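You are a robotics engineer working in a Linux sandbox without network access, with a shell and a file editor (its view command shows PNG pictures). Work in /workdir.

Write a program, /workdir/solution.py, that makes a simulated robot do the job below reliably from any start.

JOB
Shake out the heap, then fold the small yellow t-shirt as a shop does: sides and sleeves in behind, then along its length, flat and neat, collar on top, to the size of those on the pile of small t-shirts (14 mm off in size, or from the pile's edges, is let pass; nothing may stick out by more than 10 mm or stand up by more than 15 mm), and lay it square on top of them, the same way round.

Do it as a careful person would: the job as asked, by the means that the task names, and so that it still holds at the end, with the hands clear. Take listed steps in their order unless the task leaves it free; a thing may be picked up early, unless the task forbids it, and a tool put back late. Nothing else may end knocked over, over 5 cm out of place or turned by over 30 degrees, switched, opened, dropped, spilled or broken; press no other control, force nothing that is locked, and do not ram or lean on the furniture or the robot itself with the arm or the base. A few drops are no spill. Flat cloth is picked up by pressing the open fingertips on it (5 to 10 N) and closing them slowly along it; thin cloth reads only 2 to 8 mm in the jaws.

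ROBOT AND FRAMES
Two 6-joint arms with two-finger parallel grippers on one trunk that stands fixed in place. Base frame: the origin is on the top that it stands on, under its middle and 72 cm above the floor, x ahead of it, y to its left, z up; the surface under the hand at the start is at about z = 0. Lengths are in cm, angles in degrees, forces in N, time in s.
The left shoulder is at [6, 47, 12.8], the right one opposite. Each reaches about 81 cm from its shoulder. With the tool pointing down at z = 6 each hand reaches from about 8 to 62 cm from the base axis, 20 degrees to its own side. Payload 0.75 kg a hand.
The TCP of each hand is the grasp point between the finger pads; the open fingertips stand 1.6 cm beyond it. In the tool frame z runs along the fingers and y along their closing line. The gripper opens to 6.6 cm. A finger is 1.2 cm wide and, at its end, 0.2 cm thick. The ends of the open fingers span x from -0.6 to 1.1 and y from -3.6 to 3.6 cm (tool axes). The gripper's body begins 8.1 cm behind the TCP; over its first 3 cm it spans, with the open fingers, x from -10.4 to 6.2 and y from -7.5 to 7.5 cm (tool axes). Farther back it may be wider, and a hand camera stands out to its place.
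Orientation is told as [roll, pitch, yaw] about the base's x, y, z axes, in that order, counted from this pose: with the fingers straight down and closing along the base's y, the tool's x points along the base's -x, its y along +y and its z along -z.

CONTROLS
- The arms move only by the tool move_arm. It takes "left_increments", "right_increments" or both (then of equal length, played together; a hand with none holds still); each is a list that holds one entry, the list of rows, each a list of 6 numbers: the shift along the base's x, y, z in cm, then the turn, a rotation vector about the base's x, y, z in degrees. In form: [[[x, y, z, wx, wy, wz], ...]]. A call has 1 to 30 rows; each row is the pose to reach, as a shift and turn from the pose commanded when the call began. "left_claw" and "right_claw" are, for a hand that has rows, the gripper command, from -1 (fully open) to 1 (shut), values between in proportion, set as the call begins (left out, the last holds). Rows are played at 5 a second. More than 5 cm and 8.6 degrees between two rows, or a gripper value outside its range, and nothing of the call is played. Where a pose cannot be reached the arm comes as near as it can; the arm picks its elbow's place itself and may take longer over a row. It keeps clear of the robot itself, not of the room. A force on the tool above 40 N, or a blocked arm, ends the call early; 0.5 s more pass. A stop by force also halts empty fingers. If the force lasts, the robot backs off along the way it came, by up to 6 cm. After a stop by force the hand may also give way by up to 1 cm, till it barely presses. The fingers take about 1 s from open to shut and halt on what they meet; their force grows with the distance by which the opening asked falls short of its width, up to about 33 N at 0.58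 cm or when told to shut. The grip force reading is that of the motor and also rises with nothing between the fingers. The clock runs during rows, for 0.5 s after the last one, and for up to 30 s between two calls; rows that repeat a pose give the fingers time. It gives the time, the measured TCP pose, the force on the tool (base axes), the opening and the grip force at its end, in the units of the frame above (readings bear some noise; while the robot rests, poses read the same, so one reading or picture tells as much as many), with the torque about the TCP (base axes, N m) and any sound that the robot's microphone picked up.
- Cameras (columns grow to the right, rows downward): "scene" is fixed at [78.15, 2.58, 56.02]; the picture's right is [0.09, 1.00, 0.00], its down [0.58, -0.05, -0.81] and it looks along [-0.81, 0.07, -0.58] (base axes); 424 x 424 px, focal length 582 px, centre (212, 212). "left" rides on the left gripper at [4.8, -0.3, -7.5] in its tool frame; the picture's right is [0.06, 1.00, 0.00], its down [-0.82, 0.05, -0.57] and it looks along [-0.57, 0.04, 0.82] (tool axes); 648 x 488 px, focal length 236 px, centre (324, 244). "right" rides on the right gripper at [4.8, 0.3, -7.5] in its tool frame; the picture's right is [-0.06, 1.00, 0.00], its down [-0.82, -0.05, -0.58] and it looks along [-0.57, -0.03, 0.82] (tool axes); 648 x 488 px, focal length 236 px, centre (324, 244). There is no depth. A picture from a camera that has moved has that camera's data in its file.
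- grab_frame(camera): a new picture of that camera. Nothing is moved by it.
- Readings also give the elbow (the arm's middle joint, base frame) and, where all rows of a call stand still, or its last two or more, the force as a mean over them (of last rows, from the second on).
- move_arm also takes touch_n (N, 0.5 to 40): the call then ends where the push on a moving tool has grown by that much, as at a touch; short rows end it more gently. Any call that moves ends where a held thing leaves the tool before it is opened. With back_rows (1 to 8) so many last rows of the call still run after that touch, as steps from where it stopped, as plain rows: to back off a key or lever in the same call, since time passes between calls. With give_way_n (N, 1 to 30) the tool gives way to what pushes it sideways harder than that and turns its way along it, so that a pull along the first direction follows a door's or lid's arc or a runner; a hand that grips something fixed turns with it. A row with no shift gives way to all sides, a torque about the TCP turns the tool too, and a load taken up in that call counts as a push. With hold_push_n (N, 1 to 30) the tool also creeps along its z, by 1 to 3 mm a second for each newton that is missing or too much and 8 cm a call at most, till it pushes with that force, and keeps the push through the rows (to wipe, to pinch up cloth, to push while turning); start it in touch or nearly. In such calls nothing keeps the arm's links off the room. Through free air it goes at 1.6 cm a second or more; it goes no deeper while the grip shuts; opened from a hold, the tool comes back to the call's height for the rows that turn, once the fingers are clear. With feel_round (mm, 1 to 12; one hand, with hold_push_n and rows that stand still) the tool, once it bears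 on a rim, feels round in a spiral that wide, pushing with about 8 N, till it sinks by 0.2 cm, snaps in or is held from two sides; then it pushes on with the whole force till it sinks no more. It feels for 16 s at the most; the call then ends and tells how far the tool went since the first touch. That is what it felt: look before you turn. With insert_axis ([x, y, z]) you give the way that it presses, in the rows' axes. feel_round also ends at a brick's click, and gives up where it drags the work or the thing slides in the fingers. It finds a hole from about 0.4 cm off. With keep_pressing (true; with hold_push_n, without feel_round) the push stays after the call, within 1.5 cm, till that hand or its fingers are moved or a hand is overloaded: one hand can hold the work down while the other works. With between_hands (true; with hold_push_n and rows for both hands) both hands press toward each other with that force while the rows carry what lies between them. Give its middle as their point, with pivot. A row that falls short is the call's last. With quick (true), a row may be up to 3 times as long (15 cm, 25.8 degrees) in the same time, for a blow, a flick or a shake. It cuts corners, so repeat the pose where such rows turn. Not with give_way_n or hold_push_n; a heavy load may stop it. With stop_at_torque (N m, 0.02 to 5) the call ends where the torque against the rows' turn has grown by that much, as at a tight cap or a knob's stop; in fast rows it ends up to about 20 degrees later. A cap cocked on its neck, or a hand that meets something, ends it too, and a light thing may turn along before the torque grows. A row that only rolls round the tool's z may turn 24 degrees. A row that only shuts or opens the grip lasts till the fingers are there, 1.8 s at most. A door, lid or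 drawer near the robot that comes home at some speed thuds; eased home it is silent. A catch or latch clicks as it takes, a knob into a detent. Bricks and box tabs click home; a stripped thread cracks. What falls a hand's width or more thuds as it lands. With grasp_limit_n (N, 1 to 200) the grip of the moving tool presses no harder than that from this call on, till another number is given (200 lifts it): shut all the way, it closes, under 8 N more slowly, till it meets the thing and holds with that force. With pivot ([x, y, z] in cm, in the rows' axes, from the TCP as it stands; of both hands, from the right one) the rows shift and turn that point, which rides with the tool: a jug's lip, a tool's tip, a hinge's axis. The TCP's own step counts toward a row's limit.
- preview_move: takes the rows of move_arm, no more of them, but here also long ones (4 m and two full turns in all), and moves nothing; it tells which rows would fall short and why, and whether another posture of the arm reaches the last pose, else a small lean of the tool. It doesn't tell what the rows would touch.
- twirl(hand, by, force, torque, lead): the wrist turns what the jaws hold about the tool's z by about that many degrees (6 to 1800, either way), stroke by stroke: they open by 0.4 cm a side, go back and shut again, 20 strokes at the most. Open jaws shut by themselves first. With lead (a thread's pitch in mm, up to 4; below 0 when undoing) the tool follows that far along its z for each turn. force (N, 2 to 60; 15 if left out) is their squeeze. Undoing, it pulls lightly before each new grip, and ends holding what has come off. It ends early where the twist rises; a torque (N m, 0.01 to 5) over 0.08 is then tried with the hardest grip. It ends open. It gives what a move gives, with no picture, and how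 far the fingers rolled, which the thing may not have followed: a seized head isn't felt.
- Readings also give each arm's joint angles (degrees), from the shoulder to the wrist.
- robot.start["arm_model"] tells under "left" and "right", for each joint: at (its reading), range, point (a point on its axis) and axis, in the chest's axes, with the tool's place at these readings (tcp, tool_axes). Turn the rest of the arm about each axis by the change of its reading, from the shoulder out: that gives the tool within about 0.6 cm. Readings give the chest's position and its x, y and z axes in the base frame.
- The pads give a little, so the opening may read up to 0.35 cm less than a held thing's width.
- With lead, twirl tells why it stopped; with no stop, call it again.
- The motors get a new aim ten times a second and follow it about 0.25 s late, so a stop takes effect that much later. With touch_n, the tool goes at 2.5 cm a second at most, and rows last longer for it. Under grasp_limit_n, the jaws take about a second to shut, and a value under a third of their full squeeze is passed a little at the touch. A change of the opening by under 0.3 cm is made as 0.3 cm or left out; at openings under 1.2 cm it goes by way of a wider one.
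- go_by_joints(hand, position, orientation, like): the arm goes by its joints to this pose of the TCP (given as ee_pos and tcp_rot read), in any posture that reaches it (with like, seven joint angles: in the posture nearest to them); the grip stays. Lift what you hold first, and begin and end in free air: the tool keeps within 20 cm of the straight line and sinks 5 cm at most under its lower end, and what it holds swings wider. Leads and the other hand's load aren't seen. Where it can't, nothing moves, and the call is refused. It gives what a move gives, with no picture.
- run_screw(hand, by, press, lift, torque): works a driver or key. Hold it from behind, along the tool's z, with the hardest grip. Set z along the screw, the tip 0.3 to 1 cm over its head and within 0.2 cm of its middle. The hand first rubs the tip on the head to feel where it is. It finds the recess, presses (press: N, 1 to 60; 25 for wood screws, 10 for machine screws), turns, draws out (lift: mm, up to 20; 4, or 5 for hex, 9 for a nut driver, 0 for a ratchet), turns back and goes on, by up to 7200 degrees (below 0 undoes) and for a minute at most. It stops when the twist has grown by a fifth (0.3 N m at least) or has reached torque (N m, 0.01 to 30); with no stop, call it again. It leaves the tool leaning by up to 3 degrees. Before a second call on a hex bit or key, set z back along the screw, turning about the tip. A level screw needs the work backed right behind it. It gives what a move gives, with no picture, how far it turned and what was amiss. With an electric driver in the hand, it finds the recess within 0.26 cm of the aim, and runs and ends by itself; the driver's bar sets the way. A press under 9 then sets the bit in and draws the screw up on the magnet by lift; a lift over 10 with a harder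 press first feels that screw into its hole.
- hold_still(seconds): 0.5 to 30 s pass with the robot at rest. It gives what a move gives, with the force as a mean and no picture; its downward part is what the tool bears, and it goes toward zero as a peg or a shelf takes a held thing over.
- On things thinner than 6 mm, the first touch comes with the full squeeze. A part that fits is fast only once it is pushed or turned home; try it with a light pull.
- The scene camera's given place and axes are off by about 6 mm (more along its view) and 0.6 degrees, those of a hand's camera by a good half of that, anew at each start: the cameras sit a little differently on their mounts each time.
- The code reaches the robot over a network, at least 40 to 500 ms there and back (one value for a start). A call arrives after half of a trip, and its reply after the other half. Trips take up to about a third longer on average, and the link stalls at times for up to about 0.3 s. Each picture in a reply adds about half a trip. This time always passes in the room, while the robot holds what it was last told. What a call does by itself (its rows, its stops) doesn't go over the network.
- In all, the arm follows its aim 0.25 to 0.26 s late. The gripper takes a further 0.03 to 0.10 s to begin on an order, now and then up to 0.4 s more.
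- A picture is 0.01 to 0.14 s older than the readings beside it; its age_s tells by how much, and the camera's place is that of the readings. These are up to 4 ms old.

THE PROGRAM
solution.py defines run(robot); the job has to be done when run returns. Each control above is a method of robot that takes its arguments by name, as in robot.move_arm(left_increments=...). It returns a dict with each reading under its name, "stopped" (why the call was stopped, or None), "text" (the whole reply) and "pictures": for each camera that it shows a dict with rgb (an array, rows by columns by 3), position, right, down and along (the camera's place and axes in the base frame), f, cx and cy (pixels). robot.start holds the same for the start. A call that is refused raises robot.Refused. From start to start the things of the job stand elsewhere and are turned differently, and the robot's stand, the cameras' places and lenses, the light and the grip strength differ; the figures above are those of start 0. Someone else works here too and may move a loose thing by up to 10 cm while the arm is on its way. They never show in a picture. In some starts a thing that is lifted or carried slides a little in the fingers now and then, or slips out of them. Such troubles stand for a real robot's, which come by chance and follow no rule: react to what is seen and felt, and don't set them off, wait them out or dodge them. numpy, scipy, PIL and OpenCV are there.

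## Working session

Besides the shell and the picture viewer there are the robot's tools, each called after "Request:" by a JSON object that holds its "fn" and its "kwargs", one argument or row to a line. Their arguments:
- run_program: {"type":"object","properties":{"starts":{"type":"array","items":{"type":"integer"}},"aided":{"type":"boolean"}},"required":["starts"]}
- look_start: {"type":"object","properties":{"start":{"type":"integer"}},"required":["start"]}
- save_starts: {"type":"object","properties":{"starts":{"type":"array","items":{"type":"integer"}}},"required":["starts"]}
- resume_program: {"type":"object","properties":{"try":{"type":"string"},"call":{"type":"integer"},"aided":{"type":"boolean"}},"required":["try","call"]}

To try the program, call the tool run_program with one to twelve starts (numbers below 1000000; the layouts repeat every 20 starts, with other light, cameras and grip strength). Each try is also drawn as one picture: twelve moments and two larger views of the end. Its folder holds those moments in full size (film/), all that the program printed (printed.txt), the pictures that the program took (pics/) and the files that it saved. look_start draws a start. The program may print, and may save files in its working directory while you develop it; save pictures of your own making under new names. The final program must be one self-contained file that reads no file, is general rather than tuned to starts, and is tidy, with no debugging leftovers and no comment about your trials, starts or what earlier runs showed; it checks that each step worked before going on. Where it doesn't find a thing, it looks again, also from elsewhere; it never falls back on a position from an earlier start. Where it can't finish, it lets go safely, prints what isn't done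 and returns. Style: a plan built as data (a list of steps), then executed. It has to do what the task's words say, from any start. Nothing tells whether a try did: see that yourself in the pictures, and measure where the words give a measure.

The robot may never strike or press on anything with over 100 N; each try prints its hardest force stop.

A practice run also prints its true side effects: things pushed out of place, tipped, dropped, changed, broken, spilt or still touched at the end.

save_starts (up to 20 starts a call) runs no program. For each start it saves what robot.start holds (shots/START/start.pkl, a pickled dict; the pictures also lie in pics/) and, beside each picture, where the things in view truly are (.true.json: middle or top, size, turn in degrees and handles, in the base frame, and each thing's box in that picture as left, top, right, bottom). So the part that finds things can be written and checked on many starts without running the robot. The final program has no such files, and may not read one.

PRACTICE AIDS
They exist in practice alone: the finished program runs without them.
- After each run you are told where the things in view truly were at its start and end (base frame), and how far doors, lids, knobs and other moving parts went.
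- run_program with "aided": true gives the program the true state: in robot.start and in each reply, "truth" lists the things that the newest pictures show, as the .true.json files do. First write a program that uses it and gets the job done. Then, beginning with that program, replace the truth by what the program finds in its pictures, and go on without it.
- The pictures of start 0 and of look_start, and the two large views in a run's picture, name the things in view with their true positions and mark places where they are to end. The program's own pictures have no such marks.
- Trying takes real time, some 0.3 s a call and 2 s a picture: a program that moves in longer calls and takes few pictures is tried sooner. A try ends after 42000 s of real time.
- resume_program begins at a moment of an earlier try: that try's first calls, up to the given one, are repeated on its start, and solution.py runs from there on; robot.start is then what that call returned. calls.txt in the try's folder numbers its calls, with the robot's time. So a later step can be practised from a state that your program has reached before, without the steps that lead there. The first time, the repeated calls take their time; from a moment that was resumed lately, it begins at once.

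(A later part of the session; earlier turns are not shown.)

```bash
cd /workdir; cat src/f_hands.py src/g_push.py; cat dev/wrap.py dev/dry.sh
```

```text
# ---------------------------------------------------------------- taking hold of cloth

# From here the two hands' cameras see the whole work area, and each is out of the other's way.
PARK = {hand: Pose(np.array([27, 4 + 24.5 * SIDE[hand], 40]), attitude(-90 * SIDE[hand], 15)) for hand in HANDS}
MIDDLE = np.array([30.0, 6.0, 0.0])  # Of the part of the table that both hands reach.
CAMERA_PLACE = np.array([-4.8, 0, 9.1])
LEANS = np.array(sorted(((a, b, 0) for a, b in itertools.product(range(-60, 61, 5), repeat=2) if np.hypot(a, b) < 63),
                        key=norm))
LEAN_TURNS = Rotation.from_rotvec(LEANS, degrees=True).as_matrix()
HOVER, PINCH_FORCE, EMPTY_GAP = 4.0, 8.0, 0.11


class Grip(NamedTuple):
    """Where to pinch, the azimuth of the closing line, by how much it may differ, and the opening."""
    point: np.ndarray
    line: float
    play: float = 30
    gap: float = 3.5
    keeps_lean: bool = False  # Pinched cloth turns with the fingers, so a hand that rights itself spreads it.


def corner_grip(corner):
    return Grip(corner.point + 1.3 * corner.inward, azimuth(corner.inward) + 90, 45)


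def wish(tip, spin=0.0, lean=0.0, toward=0.0):
    """A place for the fingertips, with the hand's turn from its stance: the yaw and lean in which it carries."""
    return Pose(tip, attitude(spin, lean, toward))


def strain(hand, stance, wishes):
    """By how many degrees, on average, the hand has to lean away from the wishes to reach them."""
    fits = [in_reach(hand, Pose(tip, LEAN_TURNS @ rot @ attitude(*stance))) for tip, rot in wishes]
    return np.where(fits, norm(LEANS), 180).min(1).mean()


def holds(hand, grip, wishes):
    """The ways in which a hand can make a grip and then follow the wishes, as (cost, stance, pose)."""
    spins = np.array([0] + [azimuth(rot[:, 0]) + outward(hand, grip.point) - outward(hand, tip) for tip, rot in wishes])
    for off, flip in itertools.product(np.arange(-grip.play, grip.play + 1, 15), (-90, 90)):
        yaw = grip.line + off + flip
        roll = abs(wrap(yaw - outward(hand, grip.point)) + spins).max()
        for lean in (0, 10, -10, 20, -20, 30, -28, 40):
            lowest_corner = attitude(yaw, lean) @ [np.interp(lean, [-10, 0, 10, 40], [0.6, 0, -0.6, -1.0]), 0, 0]
            pose, stance = Pose(at(grip.point) - lowest_corner, attitude(yaw, lean)), (yaw, lean * grip.keeps_lean)
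            if roll < 160 and in_reach(hand, pose) and in_reach(hand, pose.shifted(HOVER * UP), 0.5):
                cost = abs(off) / 30 + abs(lean) / 40 + (lean / 30) ** 2 + (roll / 125) ** 4
                yield cost + (strain(hand, stance, wishes) if grip.keeps_lean else 0), stance, pose


def above(pose):
    return pose.shifted(HOVER * UP + 5 * pose.rot[:, 2])


def eased(station, before=None):
    """The same places with the hands leaning just enough for reach and room, and no wrist unwound since before."""
    poses, fits = {**PARK, **station}, dict.fromkeys(HANDS, np.array([0]))
    for hand, (tip, rot) in station.items():
        leaning = Pose(tip, LEAN_TURNS @ rot)
        rolled = wrist_roll(hand, leaning) - wrist_roll(hand, (before or station)[hand])
        fits[hand] = np.flatnonzero(in_reach(hand, leaning) & (abs(rolled) < 170))
    for some in (slice(1), slice(30), slice(0, 150, 3), slice(0, None, 7)):
        pairs = dict(zip(HANDS, np.ix_(*(fits[hand][some] for hand in HANDS))))
        room = room_between({hand: Pose(tip, LEAN_TURNS[pairs[hand]] @ rot) for hand, (tip, rot) in poses.items()})
        if (room > 1).any():
            cost = np.where(room > 1, sum(norm(LEANS[pairs[hand]]) ** 2 for hand in HANDS), np.inf)
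            best = dict(zip(HANDS, np.unravel_index(cost.argmin(), cost.shape)))
            return {hand: Pose(tip, LEAN_TURNS[fits[hand][some][best[hand]]] @ rot) for hand, (tip, rot) in station.items()}
    raise Setback("a place is out of reach")


def passable(start, end):
    longest = max(norm(pose.tip - start[hand].tip) for hand, pose in end.items())
    steps = [{hand: start[hand].toward(pose, part) for hand, pose in end.items()}
             for part in np.linspace(0, 1, 4 + int(longest / 8))]
    return (all(room_between({**PARK, **step}) > 0 and all(in_reach(*item, 0) for item in step.items())
                for step in steps[1:-1])
            and all(abs(np.diff([wrist_roll(hand, step[hand]) for step in steps])).max() < 180 for hand in end))


def midway(hand, start, end):
    """The pose half way, with the wrist rolled the way round that its joint allows."""
    pose = start.toward(end, 0.5)
    roll = (wrist_roll(hand, start) + wrist_roll(hand, end)) / 2
    return Pose(pose.tip, pose.rot @ attitude(roll - wrist_roll(hand, pose)))


def way(start, end, halvings=3):
    """Stations that lead from start to end."""
    if passable(start, end):
        return [end]
    if not halvings:
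        raise Setback("the way is blocked")
    middle = eased({hand: midway(hand, start[hand], pose) for hand, pose in end.items()})
    return way(start, middle, halvings - 1) + way(middle, end, halvings - 1)


def route_poses(start, stances, wishes):
    stations = [start]
    for wished in wishes:
        end = eased({hand: Pose(tip, rot @ attitude(*stances[hand])) for hand, (tip, rot) in wished.items()}, stations[-1])
        stations += way(stations[-1], end)
    return stations[1:]


class Hold(NamedTuple):
    """For each hand its grip, its stance, and the pose in which it pinches."""
    grips: dict
    stances: dict
    poses: dict


def choose_hold(grips, route):
    """Which hand makes which grip, and how, so that the route (a function of {hand: grip}) can be gone after it."""
    options = []
    for order in itertools.permutations(HANDS, len(grips)):
        shares = dict(zip(order, grips))
        if wishes := route(shares):
            for choice in itertools.product(*(holds(hand, grip, [wished[hand] for wished in wishes])
                                              for hand, grip in shares.items())):
                cost = sum(cost - SIDE[hand] * pose.tip[1] / 20 for hand, (cost, _, pose) in zip(order, choice))
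                options.append((cost, shares, choice))
    tried = set()
    for _, shares, choice in sorted(options, key=lambda option: option[0]):
        stances, poses = ({hand: hold[k] for hand, hold in zip(shares, choice)} for k in (1, 2))
        if len(tried) < 40 and tuple(stances.items()) not in tried and room_between({**PARK, **poses}) > 1:
            tried.add(tuple(stances.items()))
            with contextlib.suppress(Setback):
                way(PARK, eased({hand: above(pose) for hand, pose in poses.items()}))
                last = route_poses(poses, stances, route(shares))[-1]
                way(PARK, eased({hand: above(pose) for hand, pose in last.items()}))
                return Hold(shares, stances, poses)
    raise Setback("the hands cannot get at the cloth there")


def viewpoints(target, slant, bearing, distance=30):
    """Poses of the right hand whose camera sees the target past the fingers, from that side; the easiest first."""
    sight = -np.cos(np.radians(slant)) * UP - np.sin(np.radians(slant)) * heading(bearing)
    poses = []
    for yaw in range(0, 360, 15):
        rot = attitude(yaw, slant, bearing + 180) @ attitude(0, -50)
        poses.append(Pose(target - distance * sight - rot @ CAMERA_PLACE, rot))
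    return sorted((pose for pose in poses if in_reach("right", pose, 2)),
                  key=lambda pose: -pose.rot[2, 2] - 0.2 * pose.rot[:, 0] @ heading(outward("right", pose.tip)))


def outline_shift(patch, closer, point):
    """By how much a closer look shows the outline round a point shifted, and how ill it fits even so."""
    apart = norm(patch.outline - at(point))
    near = (apart < apart.min() + 4) & (on_map(shrunk(closer.seen, 3), patch.outline) > 0.5)
    if near.sum() < 6:
        return np.zeros(3), 0.0
    shifts = np.array([(x, y, 0) for x, y in itertools.product(np.arange(-1.5, 1.51, 0.1), repeat=2)])
    misfits = np.minimum(abs(on_map(closer.depth, patch.outline[near] + shifts[:, None])), 1.5).mean(1)
    best = np.argmin(misfits + 0.08 * norm(shifts))
    # A straight piece of outline tells nothing about a shift along it.
    telling, axes = np.linalg.eigh(patch.normals[near].T @ patch.normals[near] / near.sum())
    return axes @ ((telling > 0.12) * (shifts[best] @ axes)), misfits[best]


class Hands(Arms):
    """Pinches cloth, carries it along a route and lets go."""

    def __init__(self, robot):
        super().__init__(robot)
        self.stances, self.taken_at, self.station = {}, {}, {}

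    def park(self):
        stations = [PARK]
        with contextlib.suppress(Setback):
            stations = way(self.aim, PARK)
        if any(norm(self.aim[hand].tip - PARK[hand].tip) > 2 for hand in HANDS):
            self.move(*stations, step=10, rest=1, gaps=dict.fromkeys(HANDS, FULL_GAP))

    def survey(self, z=0.3):
        self.park()
        return Cloth([self.look(hand) for hand in HANDS], z)

    def look_from(self, target, slant, bearing):
        for pose in viewpoints(target, slant, bearing)[:8]:
            with contextlib.suppress(Setback):
                way(PARK, {"right": pose})
                self.go(*way(self.aim, {"right": pose}), step=10, rest=1, gaps={"right": FULL_GAP})
                break
        return self.look("right")

    def take(self, cloth, hold, floor=0.0, flat=True):
        """Makes the grips of a hold after a close look at each, and tries them with a short lift."""
        poses = {hand: pose.shifted(floor * UP) for hand, pose in hold.poses.items()}
        self.go(*way(self.aim, {**PARK, **eased({hand: above(pose) for hand, pose in poses.items()})}),
                {hand: pose.shifted((HOVER + cloth.z - floor) * UP) for hand, pose in poses.items()},
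                step=10, rest=1, gaps={hand: grip.gap for hand, grip in hold.grips.items()})
        self.stances, self.taken_at, self.station = hold.stances, {}, hold.poses
        for hand, grip in hold.grips.items():
            self.take_stock(hand)
            shift, misfit = outline_shift(cloth.patch, Cloth([self.look(hand)], cloth.z).patch, grip.point)
            self.robot.say("aim", hand, np.round(grip.point, 1), np.round(shift, 1), round(misfit, 2))  # DEV
            if misfit > (0.8 if flat else 1.4):
                raise Setback("the shirt is no longer where it was seen")
            if flat and misfit < 0.3:
                poses[hand] = poses[hand].shifted(shift)
        self.go(*({hand: pose.shifted(z * UP) for hand, pose in poses.items()} for z in (0.9, 0.1)), step=3)
        for gaps in None, dict.fromkeys(poses, 0):  # The fingers have to bear on the cloth before they begin to shut.
            self.play({hand: [self.aim[hand]] * 3 for hand in poses}, gaps, hold_push_n=PINCH_FORCE)
        self.check_hold()
        self.taken_at = {hand: self.pose(hand) for hand in poses}
        self.go({hand: self.aim[hand].shifted((SAG + 2.5) * UP) for hand in poses}, step=1.9, rest=1)
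        self.check_hold()

    def go(self, *stations, **options):
        if not self.move(*stations, **options):
            raise Setback(self.state["stopped"] or "a hand did not get to its place")

    def check_hold(self):
        if any(self.gap(hand) < EMPTY_GAP for hand in self.stances):
            raise Setback("the cloth is not in the fingers")

    def carry(self, wishes, **options):
        stations = route_poses(self.station, self.stances, wishes)
        self.station = stations[-1]
        self.go(*stations, **options)
        self.check_hold()

    def let_go(self, brush=None, gap=3.0):
        """Opens the fingers, brushes them along to the wished places to lay the pinched ends down, and draws back."""
        ends = {hand: self.aim[hand] for hand in self.stances}
        clear = {hand: pose.shifted(HOVER * UP) for hand, pose in ends.items()}
        with contextlib.suppress(Setback):
            ends = route_poses(self.station, self.stances, [brush])[-1] if brush else ends
            clear = eased({hand: above(pose) for hand, pose in ends.items()})
        paths = {hand: [self.aim[hand].toward(end, part) for part in (0.1, 0.4, 1)]
                 + [end.toward(clear[hand], part) for part in (0.25, 0.6, 1)] for hand, end in ends.items()}
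        if paths:
            self.play(paths, dict.fromkeys(paths, gap), quick=True)
        self.stances = {}

    def put_down(self):
        """Brings what is still held down: where it was taken if that is near, else drawn out over the free table."""
        holding = [hand for hand in self.stances if hand in self.taken_at and self.gap(hand) > EMPTY_GAP]
        carried = [self.aim[hand].tip - self.taken_at[hand].tip for hand in holding]
        if any(shift[2] > 26 or norm(at(shift)) > 15 for shift in carried):
            drawn = np.mean([SIDE[hand] for hand in holding]) * np.array([0, 9, 0])
            wishes = [{hand: wish(at(self.aim[hand].tip, max(self.aim[hand].tip[2], 24))) for hand in self.stances}]
            wishes += [{hand: wish(MIDDLE + shift + (0, 9 * SIDE[hand], 0)) for hand in self.stances}
                       for shift in ((-6, 0, 38) - drawn, (12, 0, 2) + drawn)]
            with contextlib.suppress(Setback):
                self.move(*route_poses(self.aim, self.stances, wishes))
        elif holding:
            self.move({hand: pose.shifted(UP) for hand, pose in self.taken_at.items()})
        self.let_go()
        if low := {hand: pose.shifted(9 * UP) for hand, pose in self.aim.items() if pose.tip[2] < 5}:
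            self.move(low)


# ---------------------------------------------------------------- sliding the pile

TURN_DRAG = 27.0
PUSH_HEIGHT, PUSH_RIDE = 1.05, 0.35  # A hand that pushes toward its own shoulder rides higher by PUSH_RIDE.
PUSH_TWIST = 4.5  # Degrees by which the wrist yields to a push across the arm.
FOOT_ROOM, SHOULDER_ROOM = 14.3, 10.5  # How far the pile and a pushing hand stay from the axis of the arm's stand.
# The arcs to choose from: quarter turns from the collar's direction to the hand's, length, turn, and slant to the hand.
ARCS = np.array([arc for arc in itertools.product(range(4), np.arange(1.25, 32, 1.25), range(-50, 51, 5), (-8, 0, 8))
                 if abs(arc[2]) < 4.5 * arc[1]])
EFFORTS = 1.5 + ARCS[:, 1] / np.where(ARCS[:, 0] == 2, 7, 40) + (ARCS[:, 2] / ARCS[:, 1] / 6) ** 2 + abs(ARCS[:, 3]) / 25
RIM = np.array(list(itertools.product((-1, 0, 1), repeat=2))) * (PILE_WIDTH, PILE_LENGTH) / 2


class Push(NamedTuple):
    """Two fingertips, held square to one side of the pile, slide it along an arc."""
    pile: Box
    quarter: int
    length: float
    spin: float
    slant: float

    def after(self, part=1.0):
        """The pile after so much of the way. Takes many arcs at once."""
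        chord = part * self.length * np.sinc(part * self.spin / 360)
        course = heading(self.pile.up + 90 * self.quarter + self.slant + part * self.spin / 2)
        return self.pile._replace(centre=self.pile.centre + (chord * course.T).T, up=self.pile.up + part * self.spin)

    def touch(self, part, back):
        """Where the fingertips stand when they are so far back from the pile, and the azimuth in which they face it."""
        pile = self.after(part)
        facing, depth = pile.up + 90 * self.quarter, pile.width if self.quarter % 2 else pile.length
        lever = TURN_DRAG * np.radians(self.spin) / self.length + depth / 2 * np.radians(self.slant)
        return pile.centre - (depth / 2 + back) * heading(facing) + lever * heading(facing - 90), facing


def push_poses(push):
    """A hand, its way to the pile, and its stations: low before the pile, along the arc, back from it and up."""
    for lean, hand, flip in itertools.product((22, 15), HANDS[::-1], (0, 180)):
        def pose(part, back, z):
            tip, facing = push.touch(part, back)
            ahead, across, _ = heading(facing - outward(hand, tip))
            return Pose(at(tip, z + PUSH_RIDE * ahead), attitude(facing + flip - PUSH_TWIST * across, lean, facing))

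        def fits(pose):
            room = norm((arm_balls(hand, pose) - SHOULDER[hand])[:, :2]) - RADII
            return room[:len(HAND_BALLS)].min() > SHOULDER_ROOM and in_reach(hand, pose)

        poses = [pose(0, 3.5, 13), pose(0, 3, 4), pose(0, 2.5, PUSH_HEIGHT),
                 *(pose(part, 0, PUSH_HEIGHT) for part in np.linspace(0, 1, 7)), pose(1, 2.5, 1.5), pose(1, 5, 13)]
        if all(map(fits, poses)) and all(passable({hand: a}, {hand: b}) for a, b in zip(poses, poses[1:])):
            with contextlib.suppress(Setback):
                way(PARK, {hand: poses[-1]})
                return hand, way(PARK, {hand: poses[0]}), [{hand: p} for p in poses[1:]]
    return None


def room_for(pile, shirt):
    """How far the pile stays from the patch of the shirt on the table, if there is one."""
    return -np.max([on_map(shirt.depth, pile.frame.point(place)) for place in RIM], 0) if shirt else np.inf


def crowding(pile):
    """By how much the pile is too near to the right arm's stand."""
    return np.maximum(FOOT_ROOM - pile.beyond(SHOULDER["right"]), 0)


def next_push(pile, misfit, shirt, barred):
    """The first of the one or two pushes that do most against the misfit (a function of piles) with the least effort."""
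    def costs(pile):
        ends = Push(pile, *ARCS.T).after()
        free = (abs(ends.centre[:, :2] - (35, -29)) < (13, 19)).all(1) & (room_for(ends, shirt) > 3) & (crowding(ends) < 0.3)
        return np.where(free, EFFORTS + misfit(ends), np.inf)

    def possible(push):
        return (not shirt or on_map(shirt.depth, push.touch(0, 3)[0]) < -1) and push_poses(push)

    plans, direct = [], costs(pile)
    for k in np.flatnonzero(np.isfinite(direct) & ~np.isin(ARCS[:, 0], barred)):
        first = Push(pile, *ARCS[k])
        plans.append((direct[k], first))
        if first.slant == 0:
            for then, arcs in zip(np.split(costs(first.after()), 4), np.split(ARCS, 4)):
                plans.append((EFFORTS[k] + then.min(), first, Push(first.after(), *arcs[then.argmin()])))
    for _, *pushes in sorted(plans, key=lambda plan: plan[0])[:3000]:
        if all(map(possible, pushes)):
            return pushes[0]
    raise Setback("no hand can slide the pile")


def out_of_hand(pile):
    """By how much the pile stands too far for the left hand, or too near to the trunk for the right one."""
    stretch = np.maximum(*(norm(pile.frame.point((4.5, down)) - at(SHOULDER["left"])) for down in (-9, 9.5)))
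    return np.maximum(stretch - 68.3, 2 * (21 - pile.frame.point((-5.8, 9.5))[..., 0]))


def unhandiness(pile):
    """How ill the pile stands for laying the shirt on it."""
    beyond = out_of_hand(pile)
    return (np.maximum(beyond, -2.5) / 2 + 3 * (beyond > 0) + np.interp(pile.centre[..., 0], (31, 36, 48), (0, 0.3, 12))
            + (wrap(pile.up - 18) / 22) ** 4)


def hindrance(pile):
    """How far the pile stands from a place beside the work area."""
    return norm((pile.centre - (33, -32, 0)) / (9, 6, 1))


def displacement(pile, home):
    """How far the pile is out of its place; under 1 it is back."""
    return norm(np.stack([norm(pile.centre - home.centre) / 3.6, wrap(pile.up - home.up) / 21, crowding(pile) / 2.1], -1))


run_job=run
def run(robot):
    R=Rec(robot,limit=220)
    try: run_job(R)
    except TimeoutError: R.say('timeout')
    except Exception: R.say('crash',traceback.format_exc())
#!/bin/bash
cd /workdir && ./build.sh; cd dev; L=("$@"); h=$(( (${#L[@]}+1)/2 ))
OMP_NUM_THREADS=1 python3 fake.py ${L[@]:0:$h} > /tmp/a.txt 2>&1 &
OMP_NUM_THREADS=1 python3 fake.py ${L[@]:$h} > /tmp/b.txt 2>&1; wait
for n in $@; do echo -n "== $n "; grep '>>' /tmp/f_start$n/trace.txt | grep 'variant\|did\|setback\|folded\|push \|facing\|crash\|pinched' | cut -c6-70 | head -22 | tr '\n' ';'; echo; done; grep -hv '>>' /tmp/a.txt /tmp/b.txt | uniq | cut -c1-200; for n in $@; do grep -A30 '>> crash' /tmp/f_start$n/trace.txt | tail -7; done
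```

```bash
cd /workdir; for r in 020 021 025; do echo "=== $r"; for d in runs/${r}_start*; do echo "-- $d"; grep '>>' $d/trace.txt | grep 'box\|trim\|folded length' | cut -c1-200 | sed 's/^.*>>//' ; done; done | awk '/box/ {print; next} /^--|^===/ {print; next} {print}' | cut -c1-170 | head -230
```

```text
=== 020
-- runs/020_start182
 folded length 0.4 34.4 15.2
 box [[0.5, 1.1, -0.1, 0.6], [-0.6, 0.3, -0.4, -0.1]] [1.6 1.1 0.9 1.4] [6.5 7.4] 2 top 7.4 ['is 16 mm off in size']
 box [[0.5, 1.2, -0.1, 0.6], [-0.6, 0.2, -0.4, -0.1]] [1.6 1.2 1.2 1.4] [6.5 7.4] 3 top 7.4 ['is 16 mm off in size', 'sticks out by 12 mm']
 folded length -0.2 34.9 16.2
 box [[0.6, 0.5, 0.8, 0.7], [-0.2, -0.7, 0.1, -0.6]] [1.5 0.8 0.6 1.7] [6.8 7.7] 8 top 7.8 ['is 15 mm off in size', 'stands up by 17 mm']
 box [[0.3, 0.5, 0.9, 0.8], [-0.3, -0.8, 0.1, -0.5]] [1.7 0.9 0.4 1.7] [6.7 7.7] 8 top 7.8 ['is 17 mm off in size', 'stands up by 17 mm']
 folded length 0.3 34.9 15.1
 box [[0.7, 0.6, 0.2, 0.8], [-0.1, -0.1, -0.1, -0.0]] [1.3 0.8 1.  1.3] [6.7 7.3] 2 top 7.3 []
 box [[0.5, 0.2, 0.2, 0.8], [-0.3, -0.3, -0.1, 0.0]] [1.  0.8 0.7 1.5] [6.7 7.5] 3 top 7.4 []
-- runs/020_start183
 folded length 0.2 34.7 15.0
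 box [[0.4, -0.2, -0.3, 0.5], [-0.7, -0.4, -0.5, -0.2]] [1.1 0.7 1.1 1. ] [6.5 7. ] 0 top 7.1 ['sticks out by 11 mm']
 box [[0.5, -0.2, -0.3, 0.6], [-0.7, -0.3, -0.5, -0.2]] [1.1 0.7 1.1 1. ] [6.5 7. ] 1 top 7.1 ['sticks out by 11 mm']
 folded length 0.2 34.4 15.8
 box [[0.5, 1.2, -0.1, 0.8], [-0.1, 0.1, -0.3, -0.1]] [1.6 1.2 0.9 0.9] [6.4 6.9] -1 top 7.1 ['is 16 mm off in size']
 box [[0.5, 1.2, -0.1, 0.9], [-0.1, 0.2, -0.3, 0.0]] [1.7 1.2 0.9 0.9] [6.4 6.9] -1 top 7.0 ['is 17 mm off in size']
 folded length 0.0 34.7 15.5
 box [[0.2, 1.0, 0.3, 0.5], [-0.4, 0.3, 0.0, -0.2]] [1.2 1.  0.9 1.2] [6.4 7.2] 2 top 7.3 []
 box [[0.2, 0.8, 0.4, 0.6], [-0.4, 0.2, 0.0, -0.1]] [1.  0.8 0.9 1.3] [6.4 7.3] 2 top 7.3 []
-- runs/020_start184
 folded length 0.2 34.8 16.7
 box [[1.5, 0.8, 0.4, 1.0], [0.9, -0.1, 0.1, -0.1]] [2.3 1.5 0.6 1.2] [6.4 7.2] 4 top 7.4 ['is 23 mm off in size', "is 15 mm off the pile's edge"]
 box [[1.5, 0.7, 0.4, 1.1], [0.8, -0.1, 0.1, -0.0]] [2.2 1.5 0.5 1.1] [6.4 7.1] 4 top 7.3 ['is 22 mm off in size', "is 15 mm off the pile's edge"]
 folded length -0.0 34.4 15.6
 box [[0.6, 1.1, 0.4, 0.6], [-0.1, 0.1, 0.1, -0.2]] [1.7 1.1 0.9 1.1] [6.4 7.1] -1 top 7.4 ['is 17 mm off in size']
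 box [[0.5, 0.9, 0.7, 0.9], [-0.0, 0.1, 0.2, -0.1]] [1.5 0.9 0.8 0.9] [6.3 6.9] 0 top 7.1 ['is 15 mm off in size']
 folded length 0.1 35.0 14.9
 box [[1.3, 0.4, 0.1, 0.6], [-0.4, -0.1, -0.1, 0.1]] [1.7 1.3 1.8 1.1] [6.4 7.1] -1 top 7.2 ['is 17 mm off in size', 'sticks out by 18 mm']
 box [[1.1, 0.4, 0.1, 0.7], [-0.3, -0.0, -0.2, 0.1]] [1.5 1.1 1.3 1.1] [6.3 7.1] 1 top 7.1 ['is 15 mm off in size', 'sticks out by 13 mm']
 folded length -0.1 35.4 15.8
 box [[0.8, 1.2, 0.3, 0.5], [0.1, 0.7, 0.0, -0.3]] [2.  1.2 0.9 1.2] [6.4 7.2] -2 top 7.3 ['is 20 mm off in size']
 box [[0.7, 1.3, 0.4, 0.6], [0.1, 0.7, 0.1, -0.2]] [2.  1.3 0.8 1. ] [6.3 7. ] -1 top 7.2 ['is 20 mm off in size']
 folded length 0.3 35.1 16.4
 box [[1.2, 0.5, 0.8, 0.6], [0.2, 0.1, 0.4, -0.2]] [1.7 1.2 0.9 1. ] [6.3 7. ] 1 top 7.2 ['is 17 mm off in size']
 box [[1.0, 0.6, 0.8, 0.7], [0.2, 0.2, 0.4, -0.2]] [1.6 1.  0.7 0.9] [6.3 6.9] 1 top 7.2 ['is 16 mm off in size']
 box [[0.6, 0.8, 0.9, 0.9], [-0.1, 0.2, 0.4, -0.1]] [1.9 0.9 0.8 1. ] [6.3 7. ] -1 top 7.3 ['is 19 mm off in size']
-- runs/020_start185
 folded length 0.0 34.6 15.0
 box [[0.2, -0.3, 0.5, 0.5], [-0.6, -0.4, 0.2, -0.6]] [1.1 0.6 0.5 1.4] [6.7 7.4] 3 top 7.4 []
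 box [[0.1, -0.1, 0.5, 0.5], [-0.7, -0.3, 0.3, -0.7]] [1.  0.7 0.5 1.3] [6.7 7.3] 3 top 7.4 []
-- runs/020_start186
 folded length 0.1 34.5 15.9
 box [[1.1, 0.4, -0.5, 0.9], [0.2, -0.1, -0.7, 0.2]] [1.5 1.1 0.7 1.8] [7.  7.8] 4 top 7.4 ['is 15 mm off in size', 'stands up by 18 mm']
 box [[1.1, 0.4, -0.4, 0.9], [0.2, -0.1, -0.6, 0.1]] [1.5 1.1 0.7 1.7] [7.  7.7] 3 top 7.4 ['is 15 mm off in size', 'stands up by 17 mm']
 folded length 0.3 34.7 15.2
 box [[0.6, 0.4, -0.2, 1.2], [-0.1, 0.1, -0.6, 0.2]] [1.  1.2 0.5 1.6] [7.  7.6] 2 top 7.8 ['stands up by 16 mm']
 box [[0.5, 0.3, -0.2, 1.2], [-0.1, 0.1, -0.6, 0.1]] [1.  1.2 0.5 1.7] [6.9 7.7] 3 top 7.8 ['stands up by 17 mm']
 folded length -0.1 34.7 15.1
 box [[0.4, 0.1, -0.3, 0.7], [-0.4, -0.6, -0.6, -0.0]] [1.  0.7 0.8 1.4] [6.9 7.4] 3 top 7.4 []
 box [[0.4, 0.1, -0.6, 0.5], [-0.5, -0.5, -0.8, -0.2]] [1.  0.8 0.7 1.5] [7.1 7.5] 2 top 7.4 []
-- runs/020_start187
 folded length 0.2 34.6 16.1
 box [[1.1, 1.2, 0.2, 0.7], [0.3, 0.5, -0.2, -0.0]] [2.3 1.2 0.7 1.1] [6.3 7.1] 1 top 7.3 ['is 23 mm off in size']
 box [[1.2, 1.2, 0.2, 1.0], [0.4, 0.4, -0.1, 0.0]] [2.4 1.2 0.8 0.9] [6.2 6.9] 1 top 7.2 ['is 24 mm off in size']
 folded length 0.3 34.8 15.2
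 box [[1.3, 0.3, 0.5, 0.5], [0.1, -0.2, 0.2, -0.5]] [1.6 1.3 0.8 0.9] [6.2 6.9] 4 top 7.2 ['is 16 mm off in size']
 box [[1.1, 0.2, 0.4, 0.7], [0.1, -0.1, 0.2, -0.3]] [1.3 1.1 0.7 0.8] [6.1 6.8] 3 top 7.1 []
 box [[0.9, 0.5, 1.3, 0.3], [0.0, 0.1, 0.7, -0.5]] [1.7 1.3 1.  1. ] [6.2 7. ] -1 top 7.1 ['is 17 mm off in size']
-- runs/020_start188
 folded length 0.1 34.7 15.2
 box [[0.8, 0.3, -0.6, 1.3], [-0.1, -0.1, -1.0, 0.7]] [1.1 1.3 0.7 2. ] [7.2 8. ] 3 top 7.9 ['stands up by 20 mm']
 box [[0.7, 0.1, -0.6, 1.4], [-0.2, -0.2, -1.0, 0.7]] [0.8 1.4 0.8 1.9] [7.1 7.9] 2 top 7.8 ['stands up by 19 mm']
 folded length -0.2 35.1 16.7
 box [[1.1, 1.2, 0.1, 0.5], [0.6, 0.2, -0.1, -0.3]] [2.3 1.2 1.1 1.3] [6.7 7.3] 0 top 7.2 ['is 23 mm off in size', 'sticks out by 11 mm']
 box [[0.9, 1.2, 0.2, 0.7], [0.4, 0.2, -0.1, -0.3]] [2.2 1.2 1.  1.3] [6.6 7.3] 0 top 7.1 ['is 22 mm off in size']
 folded length -0.1 35.0 15.7
 box [[0.5, 0.6, 0.1, 1.1], [-0.1, 0.1, -0.4, 0.1]] [1.2 1.1 0.7 1.9] [7.  7.9] 1 top 7.7 ['stands up by 19 mm']
 box [[0.6, 0.5, 0.2, 1.1], [-0.0, 0.1, -0.2, 0.2]] [1.3 1.1 0.6 1.9] [7.  7.9] 1 top 7.6 ['stands up by 19 mm']
 folded length 0.1 34.8 14.5
 box [[-0.1, -0.2, -0.4, 0.8], [-0.8, -0.6, -0.6, 0.4]] [1.4 0.8 0.5 1.9] [6.8 7.9] 3 top 7.7 ['stands up by 19 mm']
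 box [[-0.1, -0.2, -0.4, 1.0], [-0.8, -0.6, -0.6, 0.4]] [1.4 1.  0.5 1.9] [6.8 7.9] 2 top 7.7 ['stands up by 19 mm']
 folded length 0.2 34.6 15.3
 box [[0.2, 0.9, -0.6, 0.8], [-0.4, 0.2, -0.8, 0.1]] [1.1 0.9 0.8 2.1] [6.9 8.1] 1 top 7.8 ['stands up by 21 mm']
 box [[0.2, 0.8, -0.6, 0.9], [-0.4, 0.2, -0.8, 0.2]] [1.  0.9 0.6 2.1] [6.8 8.1] 0 top 7.7 ['stands up by 21 mm']
 box [[-0.0, 0.9, -0.7, 1.3], [-0.6, 0.1, -1.0, 0.4]] [0.8 1.3 0.7 2.3] [7.2 8.3] 0 top 7.8 ['stands up by 23 mm']
-- runs/020_start189
 folded length 0.1 34.7 14.9
 box [[-0.2, 0.7, 0.4, 0.8], [-0.6, 0.2, 0.1, -0.2]] [1.2 0.8 0.6 1.1] [6.3 7.1] 1 top 7.2 []
 box [[-0.3, 0.6, 0.6, 0.9], [-0.6, 0.1, 0.2, -0.0]] [1.4 0.9 0.5 1.2] [6.3 7.2] 0 top 7.3 []
-- runs/020_start190
 folded length -0.3 34.7 14.8
 box [[0.4, -0.2, 0.5, 0.7], [-0.4, -0.7, 0.2, -0.1]] [1.2 0.7 0.8 1.2] [6.6 7.2] 1 top 7.2 []
 box [[0.0, 0.1, 0.6, 0.7], [-0.7, -0.6, 0.3, -0.1]] [1.3 0.7 0.7 1.1] [6.5 7.1] 0 top 7.2 []
-- runs/020_start193
 folded length 0.1 34.9 16.2
 box [[1.0, 0.4, 0.7, 0.8], [0.2, -0.4, 0.3, -0.1]] [1.4 1.  0.6 1.2] [6.3 7.2] 3 top 7.4 []
 box [[0.7, 0.4, 0.9, 0.8], [0.0, -0.4, 0.5, -0.1]] [1.7 0.9 0.6 1.1] [6.2 7.1] 2 top 7.6 ['is 17 mm off in size']
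-- runs/020_start197
 folded length 0.4 34.8 14.8
 box [[0.9, 0.4, 0.2, 0.7], [0.3, -0.2, -0.0, -0.6]] [1.3 0.9 0.7 1.2] [6.3 7.2] 1 top 7.3 []
 box [[1.2, 0.0, 0.3, 0.8], [0.3, -0.5, -0.0, -0.2]] [1.2 1.2 0.8 1.3] [6.5 7.3] 3 top 7.4 []
-- runs/020_start201
 folded length 0.2 34.5 14.9
 box [[-0.2, 0.4, -0.1, 0.7], [-0.8, 0.1, -0.3, 0.0]] [0.7 0.8 0.5 1.1] [6.5 7.1] 1 top 7.3 []
 box [[-0.3, 0.4, -0.2, 1.1], [-0.8, 0.1, -0.4, 0.3]] [1.  1.1 0.4 1.1] [6.5 7.1] 0 top 7.3 []
=== 021
-- runs/021_start202
 folded length 0.0 34.6 15.5
 box [[-0.3, 0.2, 0.4, 0.3], [-0.6, -0.2, 0.1, -0.6]] [0.9 0.6 0.4 1.5] [6.6 7.5] 0 top 7.5 []
 box [[-0.3, 0.2, 0.3, 0.4], [-0.6, -0.2, 0.1, -0.6]] [0.8 0.6 0.4 1.5] [6.7 7.5] 1 top 7.5 []
-- runs/021_start203
 folded length 0.2 34.7 14.9
 box [[0.7, -0.7, 0.4, 0.4], [-0.3, -0.9, 0.0, -0.6]] [1.2 0.9 0.4 1.8] [6.8 7.8] 5 top 7.8 ['stands up by 18 mm']
 box [[0.9, -0.6, 0.4, 0.7], [-0.1, -0.9, 0.1, -0.5]] [1.1 0.9 0.4 1.5] [6.7 7.5] 5 top 7.6 []
 box [[0.7, -0.6, 0.5, 0.7], [-0.3, -1.0, 0.3, -0.5]] [1.3 1.  0.4 1.6] [6.7 7.6] 6 top 7.6 ['stands up by 16 mm']
-- runs/021_start204
 folded length 0.3 34.5 15.3
 box [[-0.3, 0.6, 0.2, 0.6], [-1.2, 0.2, -0.1, -0.1]] [0.9 1.2 0.6 1.5] [6.5 7.5] 2 top 7.5 []
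 box [[-0.8, 0.7, 0.2, 0.7], [-1.5, -0.5, -0.2, 0.0]] [2.  1.5 1.1 1.5] [6.5 7.5] 1 top 7.5 ['is 20 mm off in size', "is 15 mm off the pile's edge", 'sticks out by 11 mm'
-- runs/021_start206
 folded length 0.2 34.7 15.2
 box [[0.8, -0.8, 0.2, 0.6], [0.1, -0.9, -0.2, -0.1]] [0.8 0.9 0.6 1.3] [6.4 7.3] 1 top 7.3 []
 box [[0.8, -0.8, 0.3, 0.6], [0.0, -1.0, -0.0, -0.2]] [1.  1.  0.7 1.4] [6.6 7.4] 1 top 7.3 []
-- runs/021_start207
 folded length 0.1 34.7 15.5
 box [[0.9, -0.3, 0.0, 0.8], [0.3, -0.5, -0.4, -0.4]] [0.8 0.9 0.5 1.3] [6.3 7.3] 2 top 7.5 []
 box [[0.8, -0.2, 0.3, 0.8], [0.1, -0.5, -0.1, -0.5]] [1.  0.8 0.5 1.5] [6.5 7.5] 1 top 7.6 []
-- runs/021_start208
 folded length -0.1 34.7 15.5
 box [[1.0, 0.8, 0.2, 0.5], [0.1, 0.4, -0.2, -0.4]] [1.8 1.  0.7 1.3] [6.5 7.3] 3 top 7.5 ['is 18 mm off in size']
 box [[0.9, 0.8, 0.3, 0.6], [0.0, 0.4, -0.2, -0.3]] [1.7 0.9 0.7 1.1] [6.5 7.1] 3 top 7.6 ['is 17 mm off in size']
 trim 16.02 0.12
 folded length 0.1 34.7 15.3
 box [[0.3, -0.3, 0.7, 0.5], [-0.3, -0.8, 0.3, -0.5]] [1.1 0.8 0.4 1.6] [6.7 7.6] 3 top 7.6 ['stands up by 16 mm']
 box [[0.3, -0.2, 0.6, 0.5], [-0.3, -0.8, 0.3, -0.3]] [1.1 0.8 0.4 1.5] [6.5 7.5] 3 top 7.4 []
 box [[0.2, -0.4, 0.6, 0.3], [-0.4, -0.8, 0.3, -0.3]] [1.2 0.8 0.5 1.7] [6.8 7.7] 3 top 7.5 ['stands up by 17 mm']
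-- runs/021_start211
 folded length -0.1 34.7 16.0
 box [[0.3, 0.2, 0.5, 0.3], [-0.1, -0.1, 0.2, -0.3]] [0.8 0.5 0.3 1.2] [6.6 7.2] 1 top 7.3 []
 box [[0.3, 0.0, 0.5, 0.3], [-0.2, -0.2, 0.2, -0.4]] [0.8 0.5 0.4 1.3] [6.7 7.3] 2 top 7.3 []
-- runs/021_start213
 folded length 0.3 34.8 15.5
 box [[-0.1, 0.7, 0.1, 0.4], [-0.9, 0.4, -0.1, -0.4]] [0.6 0.9 0.7 1.2] [6.3 7.2] 1 top 7.4 []
 box [[-0.1, 0.5, 0.2, 0.5], [-0.9, 0.2, -0.1, -0.3]] [0.7 0.9 0.7 1.1] [6.3 7.1] 2 top 7.4 []
-- runs/021_start215
 folded length 0.1 34.9 15.4
 box [[0.5, 1.0, -0.1, 0.5], [-0.5, 0.6, -0.3, -0.5]] [1.5 1.  0.8 1.1] [6.3 7.1] 2 top 7.3 ['is 15 mm off in size']
 box [[0.7, 0.9, 0.0, 0.6], [-0.5, 0.5, -0.3, -0.4]] [1.5 0.9 1.1 1. ] [6.2 7. ] 1 top 7.1 ['is 15 mm off in size', 'sticks out by 11 mm']
 trim 15.59 0.05
 folded length 0.0 34.9 15.0
 box [[0.7, 1.3, -0.1, 0.8], [-0.9, 0.4, -0.3, -0.1]] [2.  1.3 1.3 1.2] [6.4 7.2] 4 top 7.3 ['is 20 mm off in size', 'sticks out by 13 mm']
 box [[0.8, 1.2, 0.1, 0.9], [-0.9, 0.3, -0.3, 0.1]] [2.  1.2 1.4 1.2] [6.3 7.2] 3 top 7.3 ['is 20 mm off in size', 'sticks out by 14 mm']
 trim 15.0 -0.0
 folded length 0.1 34.7 15.3
 box [[0.2, 0.7, 0.3, 0.1], [-1.0, 0.2, -0.1, -0.8]] [0.9 1.  1.  1.3] [6.6 7.3] 1 top 7.5 []
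 box [[-0.1, 0.8, 0.5, 0.1], [-1.1, 0.3, 0.0, -0.8]] [0.8 1.1 0.8 1.3] [6.5 7.3] 2 top 7.5 []
-- runs/021_start216
 folded length -0.3 34.8 16.0
 box [[0.2, 0.8, 0.4, 0.1], [-0.4, 0.3, 0.1, -0.6]] [1.  0.8 0.5 1. ] [6.5 7. ] 1 top 7.1 []
 box [[0.3, 0.7, 0.5, 0.2], [-0.4, 0.2, 0.2, -0.6]] [0.9 0.7 0.6 1.1] [6.5 7.1] 2 top 7.3 []
-- runs/021_start218
 folded length 0.3 34.7 15.5
 box [[0.1, 0.3, 0.2, 0.6], [-0.3, -0.3, -0.1, 0.1]] [0.8 0.6 0.7 1.1] [6.5 7.1] 1 top 7.2 []
 box [[0.2, 0.1, 0.3, 0.8], [-0.3, -0.4, -0.0, 0.1]] [1.  0.8 0.6 1.2] [6.5 7.2] 2 top 7.3 []
-- runs/021_start219
 folded length 0.2 34.7 15.3
 box [[1.1, -0.0, -0.1, 0.9], [-0.1, -0.2, -0.5, 0.0]] [1.  1.1 1.1 1.1] [6.4 7.1] 0 top 7.3 ['sticks out by 11 mm']
 box [[1.1, 0.0, -0.1, 0.9], [-0.1, -0.2, -0.4, 0.1]] [1.1 1.1 1.1 0.9] [6.2 6.9] 1 top 7.2 ['sticks out by 11 mm']
 trim 15.75 0.08
 folded length -0.0 34.9 14.8
 box [[0.1, -0.2, -0.2, 0.7], [-0.5, -0.6, -0.4, -0.0]] [1.1 0.7 0.5 1.1] [6.6 7.1] 1 top 7.3 []
 box [[-0.0, -0.2, -0.0, 0.9], [-0.6, -0.6, -0.3, -0.1]] [1.1 0.9 0.5 1. ] [6.5 7. ] 1 top 7.3 []
=== 025
-- runs/025_start220
 folded length -0.2 34.8 14.7
 box [[-0.0, 0.3, 0.3, -0.1], [-0.6, -0.2, -0.0, -1.6]] [1.6 1.6 0.6 1.2] [6.2 7.2] 1 top 7.4 ['is 16 mm off in size', "is 16 mm off the pile's edge"]
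 box [[0.2, 0.3, 0.3, 0.0], [-0.5, -0.2, 0.1, -1.4]] [1.3 1.4 0.6 1.1] [6.1 7.1] 1 top 7.3 ["is 14 mm off the pile's edge"]
 trim 14.76 -0.09
 folded length 0.1 34.7 14.5
 box [[-1.0, 0.7, 0.4, 0.4], [-1.3, -0.0, 0.1, -0.4]] [1.4 1.3 0.7 1.1] [6.2 7.1] 0 top 7.3 ['is 14 mm off in size']
 box [[-0.9, 0.7, 0.4, 0.6], [-1.3, 0.0, 0.2, -0.2]] [1.3 1.3 0.7 0.9] [6.1 6.9] 0 top 7.1 []
 box [[-0.9, 0.6, 0.5, 0.6], [-1.2, -0.1, 0.2, -0.1]] [1.4 1.2 0.7 0.9] [6.1 6.9] 0 top 7.1 []
-- runs/025_start221
 folded length 0.1 35.2 14.7
 box [[-0.2, -0.3, 0.4, 0.4], [-0.9, -0.6, 0.2, -0.4]] [1.5 0.9 0.6 1.2] [6.6 7.2] 1 top 7.1 ['is 15 mm off in size']
 box [[-0.1, -0.4, 0.4, 0.4], [-0.9, -0.6, 0.2, -0.4]] [1.5 0.9 0.5 1.1] [6.5 7.1] 2 top 6.9 ['is 15 mm off in size']
 trim 14.84 -0.08
 folded length -0.2 34.8 15.8
 box [[0.8, 0.7, 0.6, 0.1], [0.0, 0.4, 0.3, -0.5]] [1.5 0.8 0.5 1.1] [6.4 7.1] 3 top 7.2 ['is 15 mm off in size']
 box [[0.5, 0.8, 0.7, 0.0], [-0.0, 0.5, 0.5, -0.6]] [1.3 0.8 0.5 1.1] [6.3 7.1] 2 top 7.3 []
 box [[0.8, 0.7, 0.6, 0.2], [-0.2, 0.5, 0.4, -0.6]] [1.5 0.8 0.9 1.1] [6.3 7.1] 2 top 7.3 ['is 15 mm off in size']
-- runs/025_start223
 folded length 0.1 34.4 14.1
 box [[-0.1, 0.4, 1.2, -1.1], [-0.9, -0.8, 0.8, -1.5]] [1.7 1.5 1.  0.9] [6.5 6.9] -2 top 7.2 ['is 17 mm off in size', "is 15 mm off the pile's edge", 'sticks out by 10 m
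 box [[-0.1, 0.5, 1.2, -1.1], [-0.8, -0.8, 0.8, -1.6]] [1.6 1.6 1.1 0.8] [6.4 6.8] -2 top 7.1 ['is 16 mm off in size', "is 16 mm off the pile's edge", 'sticks out by 11 m
 trim 14.44 -0.14
 folded length 0.0 34.7 15.4
 box [[0.5, 0.8, 0.2, 0.3], [0.2, 0.1, -0.1, -0.3]] [1.3 0.8 0.6 0.9] [6.3 6.9] 0 top 7.1 []
 box [[0.8, 0.6, 0.1, 0.3], [0.2, 0.0, -0.2, -0.2]] [1.3 0.8 0.6 1. ] [6.3 7. ] 1 top 7.1 []
-- runs/025_start224
 folded length -0.1 34.6 14.9
 box [[-0.3, -0.6, 0.4, 0.4], [-0.6, -0.8, 0.1, -0.6]] [1.5 0.8 0.3 1.4] [6.2 7.4] 1 top 7.5 ['is 15 mm off in size']
 box [[-0.3, -0.4, 0.4, 0.6], [-0.7, -0.7, 0.1, -0.5]] [1.4 0.7 0.4 1.3] [6.1 7.3] 0 top 7.4 ['is 14 mm off in size']
 trim 14.67 -0.1
 folded length -0.0 34.7 15.4
 box [[0.3, 1.0, 0.3, -0.0], [-1.0, 0.6, 0.1, -0.8]] [1.3 1.  1.4 1.3] [6.4 7.3] -1 top 7.5 ['sticks out by 14 mm']
 box [[0.3, 1.0, 0.4, 0.1], [-1.0, 0.6, 0.2, -0.8]] [1.3 1.  1.4 1.1] [6.3 7.1] -1 top 7.3 ['sticks out by 14 mm']
 trim 15.41 -0.09
 folded length -0.1 35.1 16.0
 box [[0.7, 1.4, 0.6, 0.1], [0.1, 0.3, 0.2, -0.5]] [2.  1.4 1.2 0.9] [6.4 6.9] 2 top 7.2 ['is 20 mm off in size', "is 14 mm off the pile's edge", 'sticks out by 12 mm']
 box [[0.6, 1.4, 0.8, 0.1], [0.1, 0.4, 0.5, -0.4]] [2.  1.4 1.1 0.8] [6.3 6.8] 1 top 7.2 ['is 20 mm off in size', "is 14 mm off the pile's edge", 'sticks out by 11 mm']
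 trim 16.61 0.13
 folded length -0.0 34.8 14.0
 box [[0.3, 1.4, 0.4, 0.1], [-1.4, 0.4, -0.0, -0.7]] [1.7 1.4 1.5 1.5] [6.4 7.5] 4 top 7.5 ['is 17 mm off in size', "is 14 mm off the pile's edge", 'sticks out by 15 mm',
 box [[0.5, 1.1, 0.4, 0.1], [-1.0, 0.3, 0.1, -0.6]] [1.6 1.1 1.2 1.3] [6.3 7.3] 3 top 7.4 ['is 16 mm off in size', 'sticks out by 12 mm']
 trim 15.39 0.15
 folded length 0.2 34.8 14.7
 box [[-0.9, 0.1, 0.9, -0.3], [-1.5, -0.2, 0.6, -1.2]] [1.7 1.5 0.4 1.2] [6.5 7.2] -4 top 7.3 ['is 17 mm off in size', "is 15 mm off the pile's edge"]
 box [[-0.9, 0.2, 0.9, -0.5], [-1.4, -0.3, 0.6, -1.2]] [1.7 1.4 0.5 1.1] [6.4 7.1] -3 top 7.2 ['is 17 mm off in size', "is 14 mm off the pile's edge"]
 trim 14.41 0.0
 folded length -0.1 34.7 15.7
 box [[-0.1, 0.5, 0.6, -0.1], [-0.3, 0.2, 0.3, -1.6]] [1.4 1.6 0.3 1.3] [6.  7.3] 0 top 7.3 ['is 14 mm off in size', "is 16 mm off the pile's edge"]
 box [[-0.2, 0.6, 0.6, -0.2], [-0.4, 0.2, 0.4, -1.5]] [1.1 1.5 0.3 1.2] [6.  7.2] -1 top 7.2 ["is 15 mm off the pile's edge"]
 box [[-0.3, 0.5, 0.7, -0.2], [-0.7, 0.0, 0.5, -1.0]] [0.6 1.  0.4 1.4] [6.  7.4] -2 top 7.5 []
-- runs/025_start225
 folded length 0.2 34.6 14.0
 box [[-0.4, -0.5, 0.4, 0.2], [-1.1, -0.7, 0.2, -0.9]] [1.8 1.1 0.6 1.2] [6.3 7.2] 2 top 7.3 ['is 18 mm off in size']
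 box [[-0.3, -0.2, 0.5, 0.2], [-1.1, -0.6, 0.2, -0.9]] [1.7 1.1 0.6 1.1] [6.2 7.1] 2 top 7.2 ['is 17 mm off in size']
 trim 14.27 -0.17
 folded length -0.1 34.7 13.6
 box [[-0.0, -0.6, 0.5, -0.1], [-0.7, -1.1, 0.2, -1.0]] [1.9 1.1 0.7 1. ] [6.5 7. ] 2 top 7.3 ['is 19 mm off in size']
 box [[-0.1, 0.1, 0.5, -0.1], [-0.7, -1.0, 0.3, -1.1]] [1.8 1.1 1.3 1. ] [6.4 7. ] 2 top 7.3 ['is 18 mm off in size', 'sticks out by 13 mm']
 trim 14.25 -0.35
 folded length 0.2 34.8 15.9
 box [[0.1, 1.5, 0.6, 0.5], [-0.4, 0.6, 0.2, -0.2]] [1.6 1.5 0.8 0.7] [6.1 6.7] -1 top 6.9 ['is 16 mm off in size', "is 15 mm off the pile's edge"]
 box [[0.1, 1.6, 0.6, 0.5], [-0.5, 0.6, 0.3, -0.3]] [1.7 1.6 0.9 0.6] [6.1 6.6] -1 top 6.8 ['is 17 mm off in size', "is 16 mm off the pile's edge"]
 trim 15.93 -0.24
 folded length 0.2 34.9 16.1
```

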